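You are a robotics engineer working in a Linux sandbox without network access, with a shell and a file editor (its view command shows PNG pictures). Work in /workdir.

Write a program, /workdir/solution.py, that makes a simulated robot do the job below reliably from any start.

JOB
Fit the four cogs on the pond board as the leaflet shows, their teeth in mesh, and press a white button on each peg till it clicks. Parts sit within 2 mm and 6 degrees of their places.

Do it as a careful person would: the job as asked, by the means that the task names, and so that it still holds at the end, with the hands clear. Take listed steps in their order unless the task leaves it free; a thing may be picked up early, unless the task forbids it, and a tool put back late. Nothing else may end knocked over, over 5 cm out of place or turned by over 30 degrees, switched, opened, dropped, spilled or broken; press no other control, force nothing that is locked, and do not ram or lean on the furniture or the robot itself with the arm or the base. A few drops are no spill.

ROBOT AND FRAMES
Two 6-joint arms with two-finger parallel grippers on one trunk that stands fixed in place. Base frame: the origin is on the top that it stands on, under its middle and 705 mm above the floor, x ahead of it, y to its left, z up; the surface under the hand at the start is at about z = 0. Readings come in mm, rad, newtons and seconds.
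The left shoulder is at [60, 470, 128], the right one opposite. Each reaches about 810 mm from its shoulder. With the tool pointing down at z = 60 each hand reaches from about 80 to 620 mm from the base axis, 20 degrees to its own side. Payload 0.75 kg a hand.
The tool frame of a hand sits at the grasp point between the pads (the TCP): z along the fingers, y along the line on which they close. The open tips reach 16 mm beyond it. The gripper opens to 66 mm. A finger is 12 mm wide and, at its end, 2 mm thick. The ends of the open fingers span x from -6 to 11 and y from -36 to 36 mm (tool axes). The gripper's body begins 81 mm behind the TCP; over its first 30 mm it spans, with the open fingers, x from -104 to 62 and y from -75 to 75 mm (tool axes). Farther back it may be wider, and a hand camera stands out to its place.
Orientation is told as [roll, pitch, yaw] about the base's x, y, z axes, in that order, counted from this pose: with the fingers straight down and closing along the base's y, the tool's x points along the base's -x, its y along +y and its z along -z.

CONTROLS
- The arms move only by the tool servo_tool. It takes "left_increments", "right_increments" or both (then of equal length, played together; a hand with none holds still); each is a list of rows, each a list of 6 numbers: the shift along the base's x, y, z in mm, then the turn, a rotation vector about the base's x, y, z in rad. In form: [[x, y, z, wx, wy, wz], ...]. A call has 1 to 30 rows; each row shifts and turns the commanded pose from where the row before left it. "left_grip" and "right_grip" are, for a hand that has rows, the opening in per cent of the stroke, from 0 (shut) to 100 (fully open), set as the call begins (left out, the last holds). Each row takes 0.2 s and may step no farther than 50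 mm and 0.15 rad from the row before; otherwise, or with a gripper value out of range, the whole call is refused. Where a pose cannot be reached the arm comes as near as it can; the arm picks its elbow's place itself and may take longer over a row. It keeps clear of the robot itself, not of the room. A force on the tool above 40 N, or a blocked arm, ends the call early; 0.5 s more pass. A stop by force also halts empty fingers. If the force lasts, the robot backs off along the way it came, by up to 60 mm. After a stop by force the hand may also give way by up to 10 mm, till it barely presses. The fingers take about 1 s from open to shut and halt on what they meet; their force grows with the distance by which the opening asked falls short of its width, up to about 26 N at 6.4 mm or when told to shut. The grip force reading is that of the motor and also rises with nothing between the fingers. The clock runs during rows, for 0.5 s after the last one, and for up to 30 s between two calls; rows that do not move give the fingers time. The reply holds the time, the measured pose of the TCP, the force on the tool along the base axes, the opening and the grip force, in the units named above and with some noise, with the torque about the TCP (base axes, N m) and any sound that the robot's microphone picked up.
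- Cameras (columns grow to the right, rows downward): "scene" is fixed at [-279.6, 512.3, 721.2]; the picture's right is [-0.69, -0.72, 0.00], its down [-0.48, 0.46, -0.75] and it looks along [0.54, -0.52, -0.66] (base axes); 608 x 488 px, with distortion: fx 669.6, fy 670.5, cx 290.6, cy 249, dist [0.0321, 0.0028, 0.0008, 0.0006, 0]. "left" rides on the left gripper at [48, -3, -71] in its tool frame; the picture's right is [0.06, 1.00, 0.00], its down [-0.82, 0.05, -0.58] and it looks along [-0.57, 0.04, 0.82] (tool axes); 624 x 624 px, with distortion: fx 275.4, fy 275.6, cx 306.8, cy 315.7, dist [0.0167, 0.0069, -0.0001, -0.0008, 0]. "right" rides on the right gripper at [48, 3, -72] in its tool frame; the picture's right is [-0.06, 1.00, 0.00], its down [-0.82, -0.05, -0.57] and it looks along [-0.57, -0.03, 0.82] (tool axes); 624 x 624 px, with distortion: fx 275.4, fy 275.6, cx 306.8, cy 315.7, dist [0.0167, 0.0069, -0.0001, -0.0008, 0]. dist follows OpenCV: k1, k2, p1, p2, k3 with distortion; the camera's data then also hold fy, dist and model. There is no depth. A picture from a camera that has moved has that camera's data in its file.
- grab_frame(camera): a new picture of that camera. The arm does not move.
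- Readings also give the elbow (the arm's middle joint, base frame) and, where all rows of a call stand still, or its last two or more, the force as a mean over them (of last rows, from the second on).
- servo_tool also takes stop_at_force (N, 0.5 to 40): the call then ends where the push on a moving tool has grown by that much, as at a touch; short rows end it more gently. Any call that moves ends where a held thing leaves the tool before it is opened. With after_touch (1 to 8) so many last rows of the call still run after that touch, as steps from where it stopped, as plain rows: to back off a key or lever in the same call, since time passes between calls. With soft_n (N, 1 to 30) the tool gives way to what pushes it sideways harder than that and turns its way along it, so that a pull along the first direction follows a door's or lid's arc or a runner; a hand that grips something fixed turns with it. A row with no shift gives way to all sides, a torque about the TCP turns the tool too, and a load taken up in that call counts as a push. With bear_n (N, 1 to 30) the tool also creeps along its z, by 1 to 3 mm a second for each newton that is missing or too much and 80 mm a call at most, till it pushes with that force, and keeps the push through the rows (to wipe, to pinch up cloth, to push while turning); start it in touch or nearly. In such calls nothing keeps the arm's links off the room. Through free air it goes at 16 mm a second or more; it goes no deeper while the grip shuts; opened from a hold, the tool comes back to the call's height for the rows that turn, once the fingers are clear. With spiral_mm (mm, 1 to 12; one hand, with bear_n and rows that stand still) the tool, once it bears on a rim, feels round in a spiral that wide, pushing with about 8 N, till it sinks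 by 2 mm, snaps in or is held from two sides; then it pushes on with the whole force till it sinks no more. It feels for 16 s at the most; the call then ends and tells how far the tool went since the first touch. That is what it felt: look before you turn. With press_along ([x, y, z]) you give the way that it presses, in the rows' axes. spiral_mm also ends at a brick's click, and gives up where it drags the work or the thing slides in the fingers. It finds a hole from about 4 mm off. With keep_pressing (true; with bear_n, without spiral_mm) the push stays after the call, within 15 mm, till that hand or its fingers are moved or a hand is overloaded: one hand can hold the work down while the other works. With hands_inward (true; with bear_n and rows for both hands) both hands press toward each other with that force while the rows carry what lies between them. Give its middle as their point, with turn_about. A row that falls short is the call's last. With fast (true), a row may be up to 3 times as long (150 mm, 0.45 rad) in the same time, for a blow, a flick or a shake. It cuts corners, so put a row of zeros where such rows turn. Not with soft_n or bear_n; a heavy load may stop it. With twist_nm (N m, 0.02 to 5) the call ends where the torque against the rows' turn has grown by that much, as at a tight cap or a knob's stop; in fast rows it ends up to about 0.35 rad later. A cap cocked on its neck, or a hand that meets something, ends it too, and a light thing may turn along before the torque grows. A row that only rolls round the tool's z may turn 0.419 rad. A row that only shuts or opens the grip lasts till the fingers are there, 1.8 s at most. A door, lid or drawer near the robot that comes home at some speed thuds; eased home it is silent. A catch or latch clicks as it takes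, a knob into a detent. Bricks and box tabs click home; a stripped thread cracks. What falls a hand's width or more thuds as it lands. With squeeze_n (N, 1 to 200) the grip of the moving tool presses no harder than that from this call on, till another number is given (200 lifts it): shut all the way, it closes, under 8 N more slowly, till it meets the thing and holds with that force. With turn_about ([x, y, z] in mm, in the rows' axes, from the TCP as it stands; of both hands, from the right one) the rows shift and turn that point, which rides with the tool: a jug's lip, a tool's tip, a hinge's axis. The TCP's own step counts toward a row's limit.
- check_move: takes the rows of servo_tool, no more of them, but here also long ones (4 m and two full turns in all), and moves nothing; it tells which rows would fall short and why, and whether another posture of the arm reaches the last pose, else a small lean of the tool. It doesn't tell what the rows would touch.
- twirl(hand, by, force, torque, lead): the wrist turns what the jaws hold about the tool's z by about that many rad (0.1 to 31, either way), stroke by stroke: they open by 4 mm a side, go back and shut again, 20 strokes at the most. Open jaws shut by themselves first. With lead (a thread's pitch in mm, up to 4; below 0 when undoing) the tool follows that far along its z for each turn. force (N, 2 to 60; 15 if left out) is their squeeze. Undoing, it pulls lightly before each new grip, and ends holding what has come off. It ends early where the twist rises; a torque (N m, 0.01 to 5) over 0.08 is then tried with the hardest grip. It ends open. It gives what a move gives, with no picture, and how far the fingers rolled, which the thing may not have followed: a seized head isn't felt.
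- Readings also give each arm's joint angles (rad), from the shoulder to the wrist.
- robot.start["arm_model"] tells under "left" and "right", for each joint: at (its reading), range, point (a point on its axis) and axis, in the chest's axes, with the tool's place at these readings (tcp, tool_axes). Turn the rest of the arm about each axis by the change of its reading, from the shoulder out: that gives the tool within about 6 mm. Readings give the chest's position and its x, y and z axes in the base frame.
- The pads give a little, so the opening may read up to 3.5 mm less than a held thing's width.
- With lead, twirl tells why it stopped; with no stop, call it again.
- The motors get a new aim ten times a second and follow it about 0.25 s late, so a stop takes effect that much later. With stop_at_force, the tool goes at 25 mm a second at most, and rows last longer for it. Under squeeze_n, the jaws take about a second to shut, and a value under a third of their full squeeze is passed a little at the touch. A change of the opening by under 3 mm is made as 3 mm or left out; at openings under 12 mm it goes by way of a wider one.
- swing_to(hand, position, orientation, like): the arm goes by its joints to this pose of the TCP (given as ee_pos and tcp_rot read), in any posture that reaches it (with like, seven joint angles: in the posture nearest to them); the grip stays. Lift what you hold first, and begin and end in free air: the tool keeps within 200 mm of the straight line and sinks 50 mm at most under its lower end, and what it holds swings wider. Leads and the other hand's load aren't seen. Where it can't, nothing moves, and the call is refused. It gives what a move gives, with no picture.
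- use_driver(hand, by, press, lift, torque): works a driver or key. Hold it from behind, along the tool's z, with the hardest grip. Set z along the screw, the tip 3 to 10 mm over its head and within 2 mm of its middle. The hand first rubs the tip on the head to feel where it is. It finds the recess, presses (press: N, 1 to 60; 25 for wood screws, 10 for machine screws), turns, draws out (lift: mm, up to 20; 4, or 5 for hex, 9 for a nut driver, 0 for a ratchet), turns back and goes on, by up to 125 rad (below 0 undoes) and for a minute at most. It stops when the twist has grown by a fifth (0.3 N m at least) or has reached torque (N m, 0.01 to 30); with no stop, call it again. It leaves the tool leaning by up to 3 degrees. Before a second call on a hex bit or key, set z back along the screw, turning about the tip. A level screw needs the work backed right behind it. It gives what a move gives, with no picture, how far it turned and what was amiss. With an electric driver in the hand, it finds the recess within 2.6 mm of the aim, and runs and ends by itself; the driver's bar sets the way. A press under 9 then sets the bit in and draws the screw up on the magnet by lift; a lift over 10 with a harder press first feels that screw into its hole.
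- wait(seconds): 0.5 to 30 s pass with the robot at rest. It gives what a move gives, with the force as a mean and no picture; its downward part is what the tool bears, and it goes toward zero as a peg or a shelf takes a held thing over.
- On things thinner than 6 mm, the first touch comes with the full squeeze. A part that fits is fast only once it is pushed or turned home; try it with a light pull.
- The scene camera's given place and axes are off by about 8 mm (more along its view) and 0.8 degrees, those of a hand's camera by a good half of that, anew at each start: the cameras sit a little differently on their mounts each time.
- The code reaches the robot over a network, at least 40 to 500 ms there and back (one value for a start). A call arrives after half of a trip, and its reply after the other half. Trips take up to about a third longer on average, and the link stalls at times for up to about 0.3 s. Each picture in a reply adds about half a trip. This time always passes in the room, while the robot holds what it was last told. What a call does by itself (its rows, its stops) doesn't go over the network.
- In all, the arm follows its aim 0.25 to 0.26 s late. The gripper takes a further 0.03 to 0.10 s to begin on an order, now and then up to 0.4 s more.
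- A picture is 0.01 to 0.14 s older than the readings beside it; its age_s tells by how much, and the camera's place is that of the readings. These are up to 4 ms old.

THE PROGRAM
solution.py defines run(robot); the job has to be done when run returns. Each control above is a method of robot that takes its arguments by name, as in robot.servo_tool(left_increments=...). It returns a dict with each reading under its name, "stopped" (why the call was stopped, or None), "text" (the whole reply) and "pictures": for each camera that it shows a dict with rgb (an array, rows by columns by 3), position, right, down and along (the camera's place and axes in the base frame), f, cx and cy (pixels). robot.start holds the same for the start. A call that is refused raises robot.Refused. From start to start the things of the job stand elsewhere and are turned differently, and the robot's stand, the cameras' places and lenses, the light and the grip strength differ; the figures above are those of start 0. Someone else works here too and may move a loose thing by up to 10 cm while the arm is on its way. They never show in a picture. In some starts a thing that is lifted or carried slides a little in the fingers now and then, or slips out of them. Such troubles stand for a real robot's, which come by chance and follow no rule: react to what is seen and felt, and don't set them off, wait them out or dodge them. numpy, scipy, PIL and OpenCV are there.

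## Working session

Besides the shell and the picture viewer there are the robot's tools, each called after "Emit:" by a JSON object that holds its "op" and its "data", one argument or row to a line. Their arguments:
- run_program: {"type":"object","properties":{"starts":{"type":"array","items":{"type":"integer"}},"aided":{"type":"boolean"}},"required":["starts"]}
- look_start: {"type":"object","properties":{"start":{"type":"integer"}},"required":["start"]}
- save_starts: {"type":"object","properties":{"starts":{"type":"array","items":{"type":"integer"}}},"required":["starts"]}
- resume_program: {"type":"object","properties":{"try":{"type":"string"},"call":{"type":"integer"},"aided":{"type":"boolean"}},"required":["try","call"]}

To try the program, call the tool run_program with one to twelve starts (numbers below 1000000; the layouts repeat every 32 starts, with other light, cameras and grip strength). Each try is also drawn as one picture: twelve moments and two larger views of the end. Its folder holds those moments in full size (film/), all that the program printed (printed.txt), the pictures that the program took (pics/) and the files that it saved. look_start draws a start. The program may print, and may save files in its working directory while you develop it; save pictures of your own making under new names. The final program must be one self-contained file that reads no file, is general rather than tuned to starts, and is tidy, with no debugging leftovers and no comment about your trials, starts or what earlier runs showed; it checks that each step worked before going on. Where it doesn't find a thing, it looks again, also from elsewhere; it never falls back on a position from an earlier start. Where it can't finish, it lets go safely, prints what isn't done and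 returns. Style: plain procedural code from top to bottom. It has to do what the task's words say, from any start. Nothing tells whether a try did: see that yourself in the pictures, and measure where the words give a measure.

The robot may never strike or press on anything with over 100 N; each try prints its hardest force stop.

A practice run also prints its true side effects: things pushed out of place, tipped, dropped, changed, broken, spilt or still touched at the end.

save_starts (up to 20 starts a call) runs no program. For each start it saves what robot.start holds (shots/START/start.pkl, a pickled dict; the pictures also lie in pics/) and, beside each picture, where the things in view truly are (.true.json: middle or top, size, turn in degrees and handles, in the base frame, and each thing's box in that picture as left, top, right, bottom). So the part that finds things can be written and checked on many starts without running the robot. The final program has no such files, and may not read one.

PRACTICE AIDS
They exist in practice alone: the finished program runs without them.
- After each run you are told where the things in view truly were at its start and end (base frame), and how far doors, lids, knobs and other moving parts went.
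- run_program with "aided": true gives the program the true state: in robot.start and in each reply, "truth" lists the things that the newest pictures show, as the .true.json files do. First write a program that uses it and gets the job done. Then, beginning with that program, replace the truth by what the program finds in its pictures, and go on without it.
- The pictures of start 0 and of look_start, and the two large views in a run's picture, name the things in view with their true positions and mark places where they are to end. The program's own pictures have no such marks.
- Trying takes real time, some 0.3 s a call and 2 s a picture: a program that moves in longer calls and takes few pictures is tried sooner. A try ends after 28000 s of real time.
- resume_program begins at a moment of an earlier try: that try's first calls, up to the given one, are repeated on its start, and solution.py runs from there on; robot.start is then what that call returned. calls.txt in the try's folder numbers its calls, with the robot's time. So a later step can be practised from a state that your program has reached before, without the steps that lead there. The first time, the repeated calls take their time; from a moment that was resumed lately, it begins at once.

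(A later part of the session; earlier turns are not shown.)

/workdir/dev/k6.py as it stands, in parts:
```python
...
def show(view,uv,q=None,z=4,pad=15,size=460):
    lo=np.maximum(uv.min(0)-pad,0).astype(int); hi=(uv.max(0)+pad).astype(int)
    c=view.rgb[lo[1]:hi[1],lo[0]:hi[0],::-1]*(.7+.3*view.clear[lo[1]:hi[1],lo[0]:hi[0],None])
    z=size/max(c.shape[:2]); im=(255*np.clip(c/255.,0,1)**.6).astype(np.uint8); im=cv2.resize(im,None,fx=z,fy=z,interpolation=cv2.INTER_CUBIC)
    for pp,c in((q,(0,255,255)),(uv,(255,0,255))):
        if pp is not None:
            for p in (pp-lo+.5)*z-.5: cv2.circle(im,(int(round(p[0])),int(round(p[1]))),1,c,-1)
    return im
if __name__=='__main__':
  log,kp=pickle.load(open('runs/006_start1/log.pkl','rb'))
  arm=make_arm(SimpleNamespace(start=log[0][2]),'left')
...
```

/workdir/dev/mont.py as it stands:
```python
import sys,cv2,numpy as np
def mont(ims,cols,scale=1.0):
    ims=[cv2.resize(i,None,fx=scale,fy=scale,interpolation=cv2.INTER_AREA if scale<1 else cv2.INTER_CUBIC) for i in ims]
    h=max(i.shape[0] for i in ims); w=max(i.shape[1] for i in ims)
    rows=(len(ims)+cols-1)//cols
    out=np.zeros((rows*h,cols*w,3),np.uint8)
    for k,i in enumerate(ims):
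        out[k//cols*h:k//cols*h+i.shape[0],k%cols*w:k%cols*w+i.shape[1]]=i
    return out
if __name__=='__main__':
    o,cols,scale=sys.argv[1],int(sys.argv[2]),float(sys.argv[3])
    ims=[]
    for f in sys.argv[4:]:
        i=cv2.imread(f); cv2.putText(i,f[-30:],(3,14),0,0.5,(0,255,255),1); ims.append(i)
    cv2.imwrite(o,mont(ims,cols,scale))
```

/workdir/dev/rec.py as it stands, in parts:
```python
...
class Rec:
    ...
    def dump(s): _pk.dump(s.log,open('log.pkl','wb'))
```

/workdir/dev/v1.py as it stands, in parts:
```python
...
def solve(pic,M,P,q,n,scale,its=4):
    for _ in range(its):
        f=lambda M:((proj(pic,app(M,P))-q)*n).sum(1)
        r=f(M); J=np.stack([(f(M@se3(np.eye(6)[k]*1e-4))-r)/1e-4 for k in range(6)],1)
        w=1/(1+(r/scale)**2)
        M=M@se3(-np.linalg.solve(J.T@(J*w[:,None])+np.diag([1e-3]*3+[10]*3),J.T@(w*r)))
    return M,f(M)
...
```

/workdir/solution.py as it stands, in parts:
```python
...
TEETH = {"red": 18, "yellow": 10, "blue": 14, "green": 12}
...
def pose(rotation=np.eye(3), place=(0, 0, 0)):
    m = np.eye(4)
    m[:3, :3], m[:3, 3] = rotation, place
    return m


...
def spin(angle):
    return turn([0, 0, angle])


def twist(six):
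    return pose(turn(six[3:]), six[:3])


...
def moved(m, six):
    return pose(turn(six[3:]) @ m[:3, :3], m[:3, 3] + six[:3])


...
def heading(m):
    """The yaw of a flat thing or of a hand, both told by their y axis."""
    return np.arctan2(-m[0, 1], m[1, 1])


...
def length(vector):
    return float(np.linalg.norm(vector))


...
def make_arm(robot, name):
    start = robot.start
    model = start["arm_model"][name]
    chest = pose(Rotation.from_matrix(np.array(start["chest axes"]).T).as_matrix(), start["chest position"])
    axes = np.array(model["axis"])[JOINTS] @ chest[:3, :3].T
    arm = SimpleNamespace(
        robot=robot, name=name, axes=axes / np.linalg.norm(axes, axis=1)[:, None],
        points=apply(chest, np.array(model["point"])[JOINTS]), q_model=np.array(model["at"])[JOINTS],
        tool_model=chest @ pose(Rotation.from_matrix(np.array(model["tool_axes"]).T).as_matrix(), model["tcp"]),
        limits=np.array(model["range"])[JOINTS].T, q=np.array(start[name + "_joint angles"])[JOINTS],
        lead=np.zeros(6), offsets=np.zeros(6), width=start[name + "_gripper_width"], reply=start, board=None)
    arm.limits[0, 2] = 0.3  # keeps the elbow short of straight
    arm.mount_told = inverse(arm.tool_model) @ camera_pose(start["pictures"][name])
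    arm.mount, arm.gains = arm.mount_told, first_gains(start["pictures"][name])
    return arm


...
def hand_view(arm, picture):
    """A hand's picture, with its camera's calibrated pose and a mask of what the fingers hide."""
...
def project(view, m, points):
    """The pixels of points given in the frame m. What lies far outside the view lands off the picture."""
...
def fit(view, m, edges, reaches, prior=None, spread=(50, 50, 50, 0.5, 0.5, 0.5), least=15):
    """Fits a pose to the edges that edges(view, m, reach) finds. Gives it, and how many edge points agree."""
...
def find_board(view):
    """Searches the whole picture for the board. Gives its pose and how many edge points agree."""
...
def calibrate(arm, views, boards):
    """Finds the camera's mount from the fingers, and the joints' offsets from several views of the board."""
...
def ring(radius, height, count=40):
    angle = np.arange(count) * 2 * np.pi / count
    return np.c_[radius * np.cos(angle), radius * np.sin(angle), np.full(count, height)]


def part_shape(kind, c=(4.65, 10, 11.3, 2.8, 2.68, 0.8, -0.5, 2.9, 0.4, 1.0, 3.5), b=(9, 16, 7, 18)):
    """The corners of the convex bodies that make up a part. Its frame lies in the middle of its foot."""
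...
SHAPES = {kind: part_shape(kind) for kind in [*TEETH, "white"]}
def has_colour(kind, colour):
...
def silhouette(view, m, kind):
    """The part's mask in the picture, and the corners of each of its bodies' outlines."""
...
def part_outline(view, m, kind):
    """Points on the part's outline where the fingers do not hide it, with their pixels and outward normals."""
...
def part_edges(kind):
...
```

View /workdir/view/a.png

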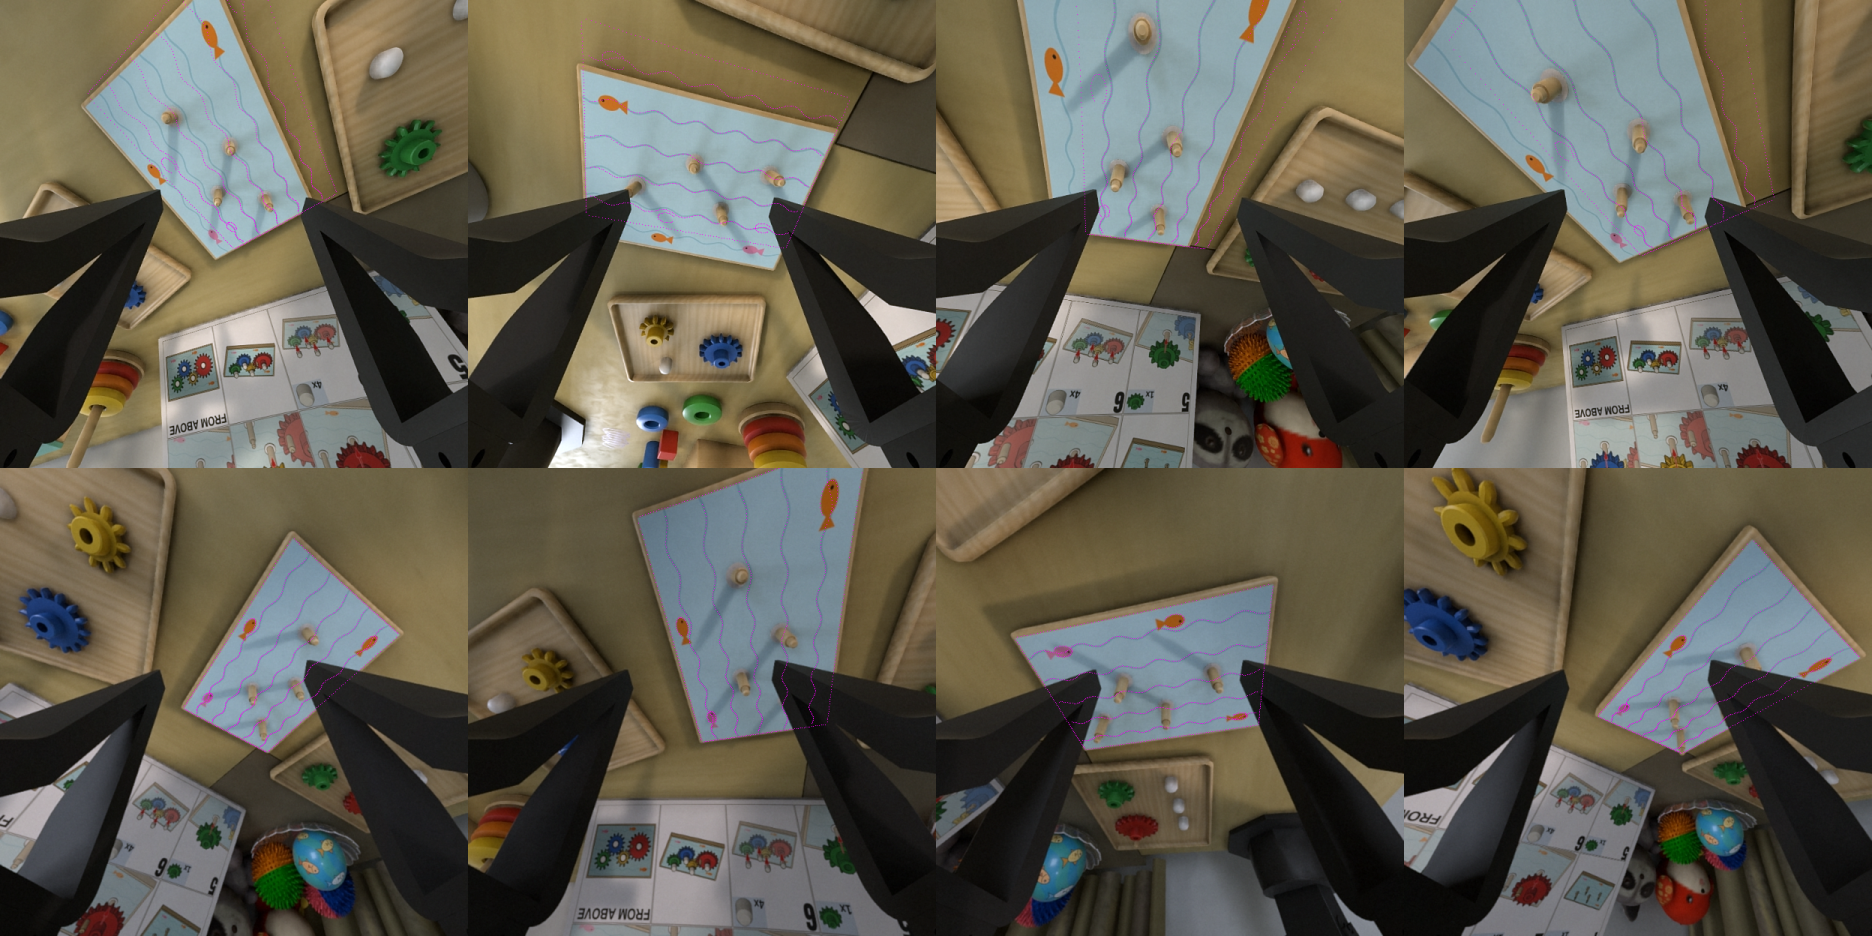

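```bash
cd /workdir && cat > dev/k9.py <<'E'
import sys,pickle; sys.path[:0]=['.','dev']
from solution import *
import solution as S
from mont import mont
from k6 import show
from scipy.optimize import least_squares as lsq
G=[]
for run in('runs/008_start3','runs/008_start19'):
    log,kp=pickle.load(open(run+'/log.pkl','rb'))
    for h in('left','right'):
        arm=make_arm(SimpleNamespace(start=log[0][2]),h); ks=[k for k in kp if h in log[k[0]][2]['pictures']]
        vs=[k[3] for k in ks if k[1]=='survey']; print(calibrate(arm,vs,[find_board(v)[0] for v in vs]))
        for name in dict.fromkeys(k[2] for k in ks if k[1]=='view'):
            kk=[k for k in ks if k[2]==name]; kind=name.split()[0].replace('peg','white'); V=[]
            for k in kk: arm.q=k[3].q; V.append(hand_view(arm,k[3].picture))
            tr=[t for t in log[kk[-1][0]][2]['truth'] if t['name']==name]; t=min(tr,key=lambda t:length(np.array(t['centre'])-kk[0][4]))
            if length(np.array(t['centre'])-kk[0][4])>3: continue
            v=V[0]; m=pose(spin(np.radians(t['yaw'])),[*t['centre'][:2],6]); mk=has_colour(kind,cv2.GaussianBlur(v.rgb,(0,0),1.5))
            for it in range(3):
                sl=silhouette(v,m,kind)[0]&v.clear; near=mk&(cv2.dilate(sl,np.ones((51,51)))>0)&(v.clear>0); d=np.argwhere(near).mean(0)-np.argwhere(sl).mean(0)
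                J=np.array([project(v,m,e)-project(v,m,[0,0,0]) for e in np.eye(3)[:2]]).T; m=m@pose(place=[*np.linalg.solve(J,d[::-1]),0])
            m,n=fit(v,m,part_edges(kind),(6,4,2,2),spread=(20,20,.01,.0001,.0001,1))
            print(run,h,kind,n,m[:3,3]); G.append([kind,V,m,arm])
pickle.dump([(k,V,m) for k,V,m,a in G],open('dev/G.pkl','wb'))
E
python3 dev/k9.py
cat > dev/k10.py <<'E'
import sys,pickle; sys.path[:0]=['.','dev']
from solution import *
import solution as S
from mont import mont
from k6 import show
from scipy.optimize import least_squares as lsq
G=[list(g) for g in pickle.load(open('dev/G.pkl','rb')) if g[0]=='white']
def shape(b): return [np.vstack([ring(b[0],0),ring(b[0],b[1]),ring(b[2],b[3]),ring(b[4],b[5])])]
b=np.array([9,13,7.5,16.5,4,18.])
def support(v,m,b,n): return (project(v,m,shape(b)[0])@n.T).max(0)
sh={}
for rnd,reach in enumerate((5,4,3,2,2)):
    S.SHAPES['white']=shape(b); O=[]
    for gi,(k,V,m) in enumerate(G):
        for vi,v in enumerate(V):
            P,q,n=part_edges('white')(v,moved(m,np.r_[sh.get((gi,vi),np.zeros(3)),0,0,0]),reach); O.append((gi,vi,v,q,n))
    def res(x):
        out=[(x[:6]-b)*.3]; D=x[6+3*len(G):].reshape(-1,3); out.append(D.ravel()/.1)
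        for (gi,vi,v,q,n),d in zip(O,D):
            out.append((support(v,moved(G[gi][2],np.r_[x[6+3*gi:9+3*gi]+d,0,0,0]),x[:6],n)-(q*n).sum(1)))
        return np.concatenate(out)
    s=lsq(res,np.r_[b,np.zeros(3*len(G)+3*len(O))],loss='soft_l1',f_scale=.5,max_nfev=8); b=s.x[:6]
    for gi,g in enumerate(G): g[2]=moved(g[2],np.r_[s.x[6+3*gi:9+3*gi],0,0,0])
    for o,d in zip(O,s.x[6+3*len(G):].reshape(-1,3)): sh[o[:2]]=d
    print(b,np.median(abs(s.fun)),[g[2][:3,3] for g in G],np.std(list(sh.values()),0))
S.SHAPES['white']=shape(b); ims=[]
for gi,vi,v,q,n in O:
    m=moved(G[gi][2],np.r_[sh[gi,vi],0,0,0]); ims.append(show(v,part_outline(v,m,'white')[1],q,size=300))
    m2,n=fit(v,m,part_edges('white'),(3,2,2),spread=(20,20,20,.001,.001,.001)); print(gi,vi,n,len(q),m2[:3,3]-G[gi][2][:3,3])
cv2.imwrite('view/a.png',mont(ims,6))
E
python3 dev/k10.py
```

```text
[] calib left fingers 72 worst 1.71 offs [-0.   -0.26  0.33 -0.76  1.16 -0.72] dX [-3.36 -0.92  7.01] [ 0.3   0.11 -0.18] board [300.63  36.59] -178.54 fing [-4.07 -1.23  6.69]
True
runs/008_start3 left green 144 [325.21 228.63   6.  ]
runs/008_start3 left red 237 [323.29 343.85   6.  ]
[] calib right fingers 72 worst 2.04 offs [ 0.   -0.26 -0.53  3.51  2.14  0.52] dX [5.43 2.11 2.28] [-0.12 -0.06 -0.14] board [289.2   41.63] -177.48 fing [5.52 2.05 2.56]
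True
runs/008_start3 right white 70 [ 256.54 -205.9     6.  ]
runs/008_start3 right yellow 117 [ 250.44 -132.25    6.  ]
runs/008_start3 right blue 125 [ 339.4  -175.26    6.  ]
[] calib left fingers 72 worst 1.39 offs [ 0.   -0.29  0.52  0.65  2.88 -0.18] dX [-1.46  1.55 -0.26] [0.31 0.25 0.22] board [236.89  69.24] 3.47 fing [-1.35  1.45 -0.36]
True
runs/008_start19 left white 54 [232.8  354.73   6.  ]
runs/008_start19 left green 149 [326.31 247.17   6.  ]
runs/008_start19 left red 217 [319.62 362.07   6.  ]
[] calib right fingers 72 worst 1.24 offs [-0.   -0.09  0.35 -2.28  1.61 -3.91] dX [-2.27 -0.85  1.41] [0.15 0.13 0.24] board [252.85  63.42] 2.8 fing [-1.62 -1.1   1.47]
True
runs/008_start19 right white 50 [ 271.38 -207.84    6.  ]
runs/008_start19 right yellow 113 [ 246.84 -138.51    6.  ]
runs/008_start19 right blue 180 [ 343.41 -157.21    6.  ]
[ 9.06 12.14  6.55 15.64  4.   18.  ] 0.22327614507034355 [array([ 258.3 , -205.9 ,    6.35]), array([234.54, 354.71,   5.8 ]), array([ 272.14, -207.66,    6.55])] [0.53 0.65 0.11]
[ 9.11 12.45  7.06 15.3   4.   18.  ] 0.13563871943073025 [array([ 258.29, -206.08,    6.93]), array([234.95, 354.74,   5.29]), array([ 272.18, -207.95,    6.03])] [0.74 0.71 0.14]
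[ 9.11 12.33 -0.23 23.36  4.   18.  ] 0.14921356199536362 [array([ 258.41, -206.07,    6.94]), array([234.71, 354.71,   5.9 ]), array([ 272.18, -207.73,    6.86])] [0.67 0.69 0.07]
[ 9.15 12.29 -1.23 22.29  4.   18.  ] 0.14920509173896335 [array([ 258.53, -206.11,    6.45]), array([234.76, 354.73,   5.63]), array([ 272.37, -207.64,    6.43])] [0.67 0.66 0.11]
[ 9.13 12.32 -1.08 21.71  4.   18.  ] 0.1512702797290899 [array([ 258.47, -206.11,    6.59]), array([234.73, 354.73,   5.75]), array([ 272.29, -207.67,    6.58])] [0.67 0.67 0.1 ]
0 0 76 75 [-1.6   0.18  0.54]
0 1 92 102 [-0.55 -0.09  1.24]
0 2 115 113 [ 1.27 -1.07  1.5 ]
0 3 64 71 [-0.31  1.02  1.34]
0 4 88 87 [0.82 1.82 2.58]
0 5 112 115 [-0.06 -1.47  0.19]
1 0 66 67 [-0.79  0.06 -1.05]
1 1 85 88 [-0.32 -0.31 -0.22]
1 2 127 127 [ 0.26 -0.17  0.14]
1 3 61 71 [ 0.07 -0.44 -0.91]
1 4 83 82 [0.36 0.17 0.97]
1 5 106 112 [ 0.63  0.37 -0.31]
2 0 72 73 [ 0.01 -0.35 -1.51]
2 1 96 97 [ 0.04 -0.13 -0.33]
2 2 118 120 [ 0.83  0.3  -0.53]
2 3 87 96 [-0.35  0.58 -0.14]
2 4 85 85 [-0.59  1.38 -0.04]
2 5 125 127 [ 1.01 -0.85  0.16]
```

View /workdir/view/a.png

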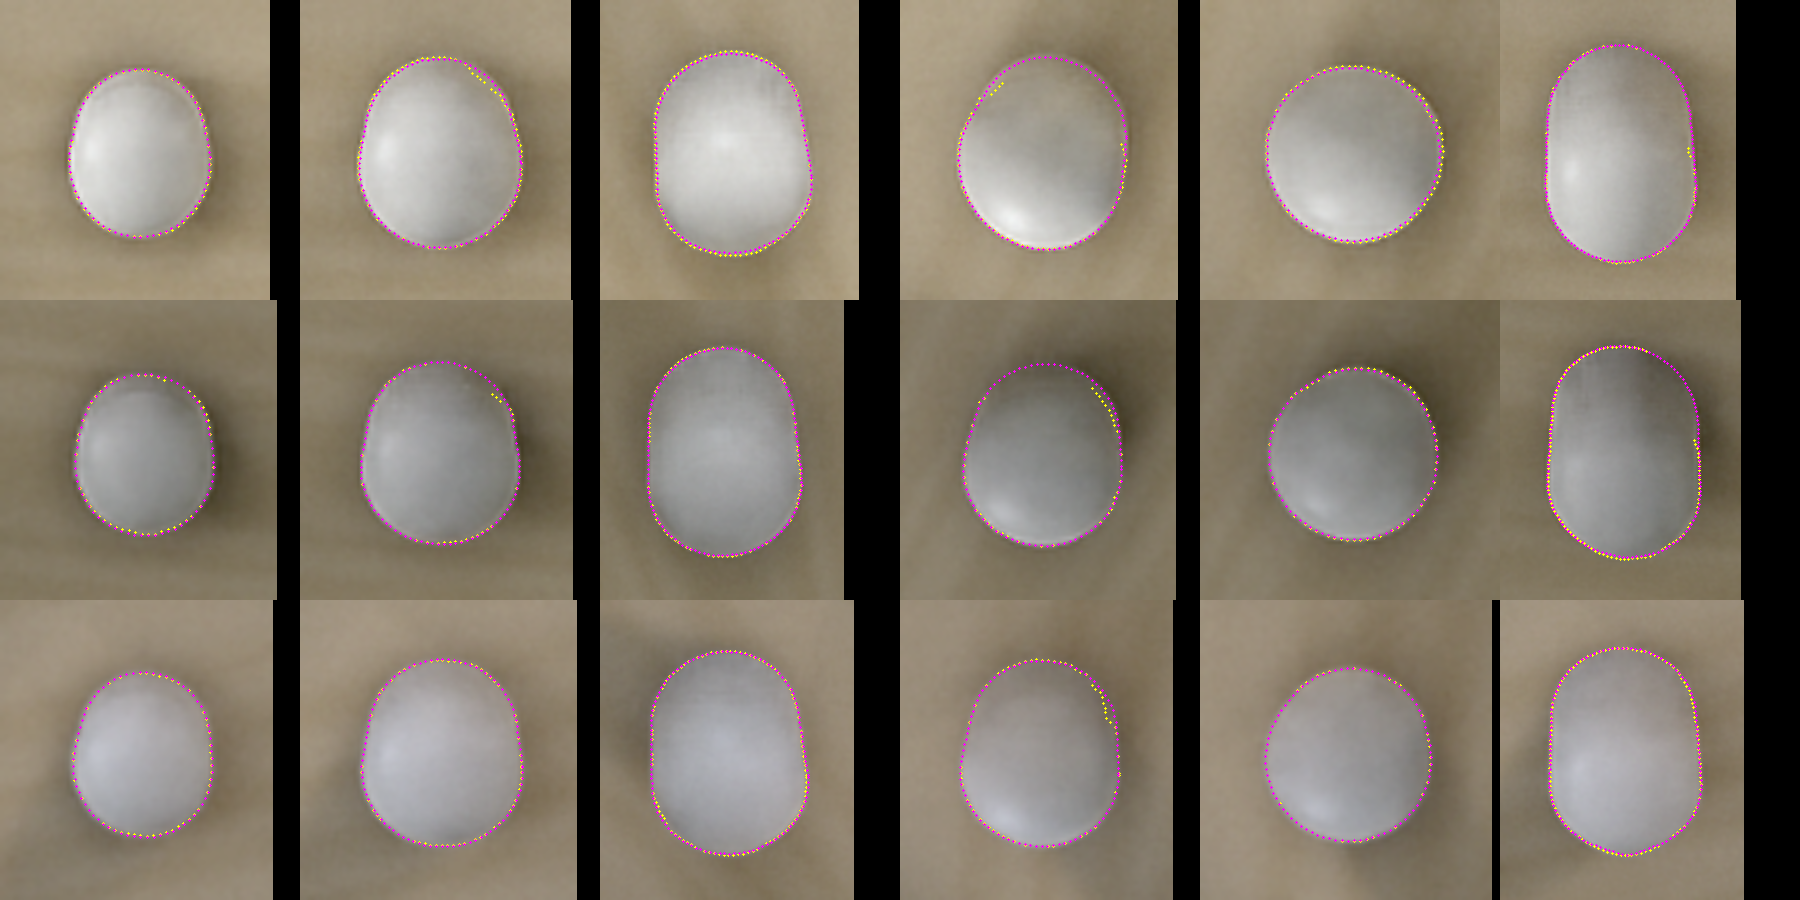

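```bash
cd /workdir && sed -e 's/^def shape.*/def shape(b): return [np.vstack([ring(b[0],0)]+[ring(b[0]*np.cos(t)**b[3],b[1]+(b[2]-b[1])*np.sin(t)) for t in np.linspace(0,1.5,9)])]/' -e 's/^b=np.array.*/b=np.array([9,12,18,1,0,0.])/' dev/k10.py > dev/k11.py && python3 dev/k11.py
cat > dev/k12.py <<'E'
import sys,pickle; sys.path[:0]=['.','dev']
from solution import *
import solution as S
from mont import mont
from k6 import show
from scipy.optimize import least_squares as lsq
G=[list(g) for g in pickle.load(open('dev/G.pkl','rb')) if g[0]!='white']
c=np.array((4.65, 10, 11.3, 2.8, 2.68, 0.8, -0.5, 2.9, 0.4, 1.0, 3.5))
Vs=[[k,v,m,gi] for gi,(k,V,m) in enumerate(G) for v in V]
def setc(c):
    for k in TEETH: S.SHAPES[k]=part_shape(k,c)
for rnd in range(4):
    setc(c); O=[]
    for o in Vs:
        k,v,m,gi=o; m,n=fit(v,m,part_edges(k),(5,3,2) if rnd==0 else (2,),spread=(20,20,20,.002,.002,1)); o[2]=m
    # linearise the outline in the shape's parameters
    A=np.zeros((11,11)); bb=np.zeros(11); R=[]
    for k,v,m,gi in Vs:
        setc(c); P,q,n=part_edges(k)(v,m,2); V0=np.vstack(S.SHAPES[k]); r=((project(v,m,P)-q)*n).sum(1)
        # each point lies on a segment between two corners of one body
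        mask,outs=silhouette(v,m,k); E=np.vstack([np.c_[o[:-1,:3],o[1:,:3]] for o in outs]); a,b=E[:,:3],E[:,3:]; d=b-a
        t=np.clip(((P[:,None]-a)*d).sum(2)/((d*d).sum(1)+1e-9),0,1); e=np.linalg.norm(a+t[...,None]*d-P[:,None],axis=2).argmin(1); t=t[np.arange(len(P)),e][:,None]
        ia=np.linalg.norm(a[e][:,None]-V0,axis=2).argmin(1); ib=np.linalg.norm(b[e][:,None]-V0,axis=2).argmin(1)
        Js=[]
        for j in range(11):
            V1=np.vstack(part_shape(k,c+1e-3*np.eye(11)[j])); Js.append((((project(v,m,V1[ia]*(1-t)+V1[ib]*t)-q)*n).sum(1)-r)/1e-3)
        Js=np.array(Js).T; Jp=np.array([(((project(v,m@twist(1e-4*np.eye(6)[j]),P)-q)*n).sum(1)-r)/1e-4 for j in(0,1,2,5)]).T
        w=1/np.sqrt(1+(r/.5)**2)[:,None]; Js,Jp,rw=Js*w,Jp*w,r*w[:,0]
        Pm=np.eye(len(r))-Jp@np.linalg.pinv(Jp); A+=Js.T@Pm@Js; bb+=Js.T@Pm@rw; R.append(r)
    fix=np.ones(11)*3; fix[[10,9]]=1e4
    c=c-np.linalg.solve(A+np.diag(fix),bb); print(np.median(abs(np.concatenate(R))).round(3),c.round(2).tolist())
setc(c); ims=[]
for k,v,m,gi in Vs:
    m,n=fit(v,m,part_edges(k),(2,2),spread=(20,20,20,.2,.2,1)); print(gi,k,n,len(part_outline(v,m,k)[0]),m[:3,3],np.degrees(m[:2,2]),np.degrees(heading(m)).round(1))
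for k,v,m,gi in Vs[1::4]+Vs[2:8:4]: ims.append(show(v,part_outline(v,m,k)[1],part_edges(k)(v,m,2)[1],size=380))
cv2.imwrite('view/a.png',mont(ims,5))
E
python3 dev/k12.py
```

```text
[ 9.09 11.44 17.78  1.67 -0.   -0.  ] 0.22192608926494017 [array([ 258.24, -205.99,    6.31]), array([234.55, 354.69,   5.84]), array([ 272.19, -207.63,    6.56])] [0.47 0.62 0.12]
[ 9.18 11.33 17.67  1.52 -0.    0.  ] 0.17601107991134768 [array([ 258.3 , -206.12,    6.89]), array([234.88, 354.68,   5.68]), array([ 272.23, -207.73,    6.61])] [0.65 0.65 0.1 ]
[ 9.24 10.36 18.31  1.36  0.    0.  ] 0.22650880959278652 [array([ 258.59, -206.16,    6.73]), array([234.78, 354.66,   6.07]), array([ 272.36, -207.68,    7.02])] [0.54 0.61 0.11]
[ 9.2  11.23 21.49  3.51  0.   -0.  ] 0.19164405713138422 [array([ 258.34, -206.14,    7.15]), array([234.81, 354.67,   5.8 ]), array([ 272.32, -207.67,    6.48])] [0.65 0.65 0.09]
[ 9.19 11.42 19.95  2.68  0.   -0.  ] 0.16220895042266648 [array([ 258.3 , -206.14,    7.08]), array([234.82, 354.71,   5.59]), array([ 272.25, -207.6 ,    6.37])] [0.71 0.65 0.13]
0 0 76 75 [-1.4  0.2  0.5]
0 1 92 102 [-0.36 -0.06  1.12]
0 2 115 114 [ 1.53 -0.79  0.59]
0 3 65 71 [-0.15  0.97  1.05]
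0 4 88 87 [0.94 1.81 2.33]
0 5 112 115 [ 0.31 -1.44 -0.61]
1 0 67 67 [-0.87  0.08 -0.38]
1 1 86 89 [-0.38 -0.29  0.2 ]
1 2 127 127 [ 0.22  0.06 -0.04]
1 3 62 71 [ 0.03 -0.56 -0.78]
1 4 83 82 [0.27 0.13 1.32]
1 5 109 112 [ 0.75  0.4  -0.46]
2 0 72 72 [ 0.05 -0.42 -0.82]
2 1 96 96 [ 0.11 -0.2   0.04]
2 2 119 120 [ 0.94  0.46 -0.68]
2 3 86 95 [-0.31  0.49  0.17]
2 4 85 85 [-0.54  1.26  0.53]
2 5 126 126 [ 1.34 -0.93 -0.  ]
0.396 [4.5, 9.48, 11.02, 2.85, 2.73, 0.8, -0.38, 2.49, 0.46, 1.0, 3.5]
0.34 [4.41, 9.14, 10.86, 2.87, 2.75, 0.79, -0.31, 2.13, 0.49, 1.0, 3.5]
0.321 [4.35, 8.99, 10.77, 2.87, 2.76, 0.77, -0.27, 1.9, 0.46, 1.0, 3.5]
0.306 [4.34, 9.04, 10.77, 2.85, 2.76, 0.78, -0.24, 1.83, 0.32, 1.0, 3.5]
0 green 151 199 [325.42 228.62   5.3 ] [-0.39  0.58] 37.1
0 green 173 255 [325.1  228.49   5.81] [-0.07  0.49] 37.2
0 green 218 281 [325.15 228.29   6.19] [0.37 0.35] 37.2
0 green 180 260 [325.23 229.4    6.08] [-0.48 -0.15] 37.2
1 red 238 305 [323.36 343.91   6.1 ] [-0.08 -0.07] 75.2
1 red 296 405 [323.16 343.95   6.44] [0.2  0.39] 75.2
1 red 375 477 [323.56 343.39   6.35] [0.2  0.43] 75.1
1 red 316 398 [323.55 345.09   6.82] [-0.18 -0.24] 75.2
2 yellow 135 175 [ 250.36 -132.18    7.28] [-0.47 -0.32] 19.4
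2 yellow 161 225 [ 250.98 -132.49    7.58] [ 0.62 -0.15] 19.2
2 yellow 181 213 [ 253.33 -134.17    7.38] [0.2 0.1] 19.2
2 yellow 154 225 [ 251.74 -131.07    8.74] [-0.27 -0.34] 19.3
3 blue 197 240 [ 339.08 -175.23    8.5 ] [-1.2  -0.14] 63.4
3 blue 230 320 [ 339.7  -175.37    8.68] [-0.33 -0.23] 63.3
3 blue 253 325 [ 341.29 -176.58    9.3 ] [ 0.11 -0.19] 63.3
3 blue 225 328 [ 340.34 -174.18    8.62] [-0.11 -0.12] 63.3
4 green 156 191 [326.67 247.2    5.08] [-1.41 -0.07] 40.9
4 green 171 236 [326.81 247.3    5.47] [ 0.32 -0.43] 40.9
4 green 235 309 [327.3  246.81   6.32] [0.08 0.23] 40.8
4 green 146 223 [327.34 247.07   5.18] [-0.25 -1.02] 40.9
5 red 214 276 [319.75 362.11   5.66] [ 0.49 -0.16] 78.9
5 red 261 359 [320.28 361.86   5.93] [0.59 0.26] 78.8
5 red 385 496 [320.68 362.02   6.28] [ 0.14 -0.09] 79.0
5 red 285 356 [320.82 362.56   6.52] [ 0.19 -0.73] 78.9
6 yellow 118 164 [ 247.05 -138.3     5.54] [ 0.18 -2.22] 36.0
6 yellow 146 192 [ 246.96 -138.5     6.13] [ 0.81 -0.54] 35.8
6 yellow 187 227 [ 247.85 -138.14    6.53] [0.29 0.23] 35.9
6 yellow 130 187 [ 246.75 -137.53    6.84] [-0.47 -1.19] 35.9
7 blue 174 220 [ 343.65 -157.19    5.6 ] [-0.71 -0.22] 79.9
7 blue 197 283 [ 343.23 -157.07    6.09] [ 0.31 -0.1 ] 79.9
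7 blue 281 346 [ 344.14 -156.8     6.49] [0.32 0.23] 79.9
7 blue 169 274 [ 343.05 -156.62    6.23] [ 0.27 -0.65] 79.9
```

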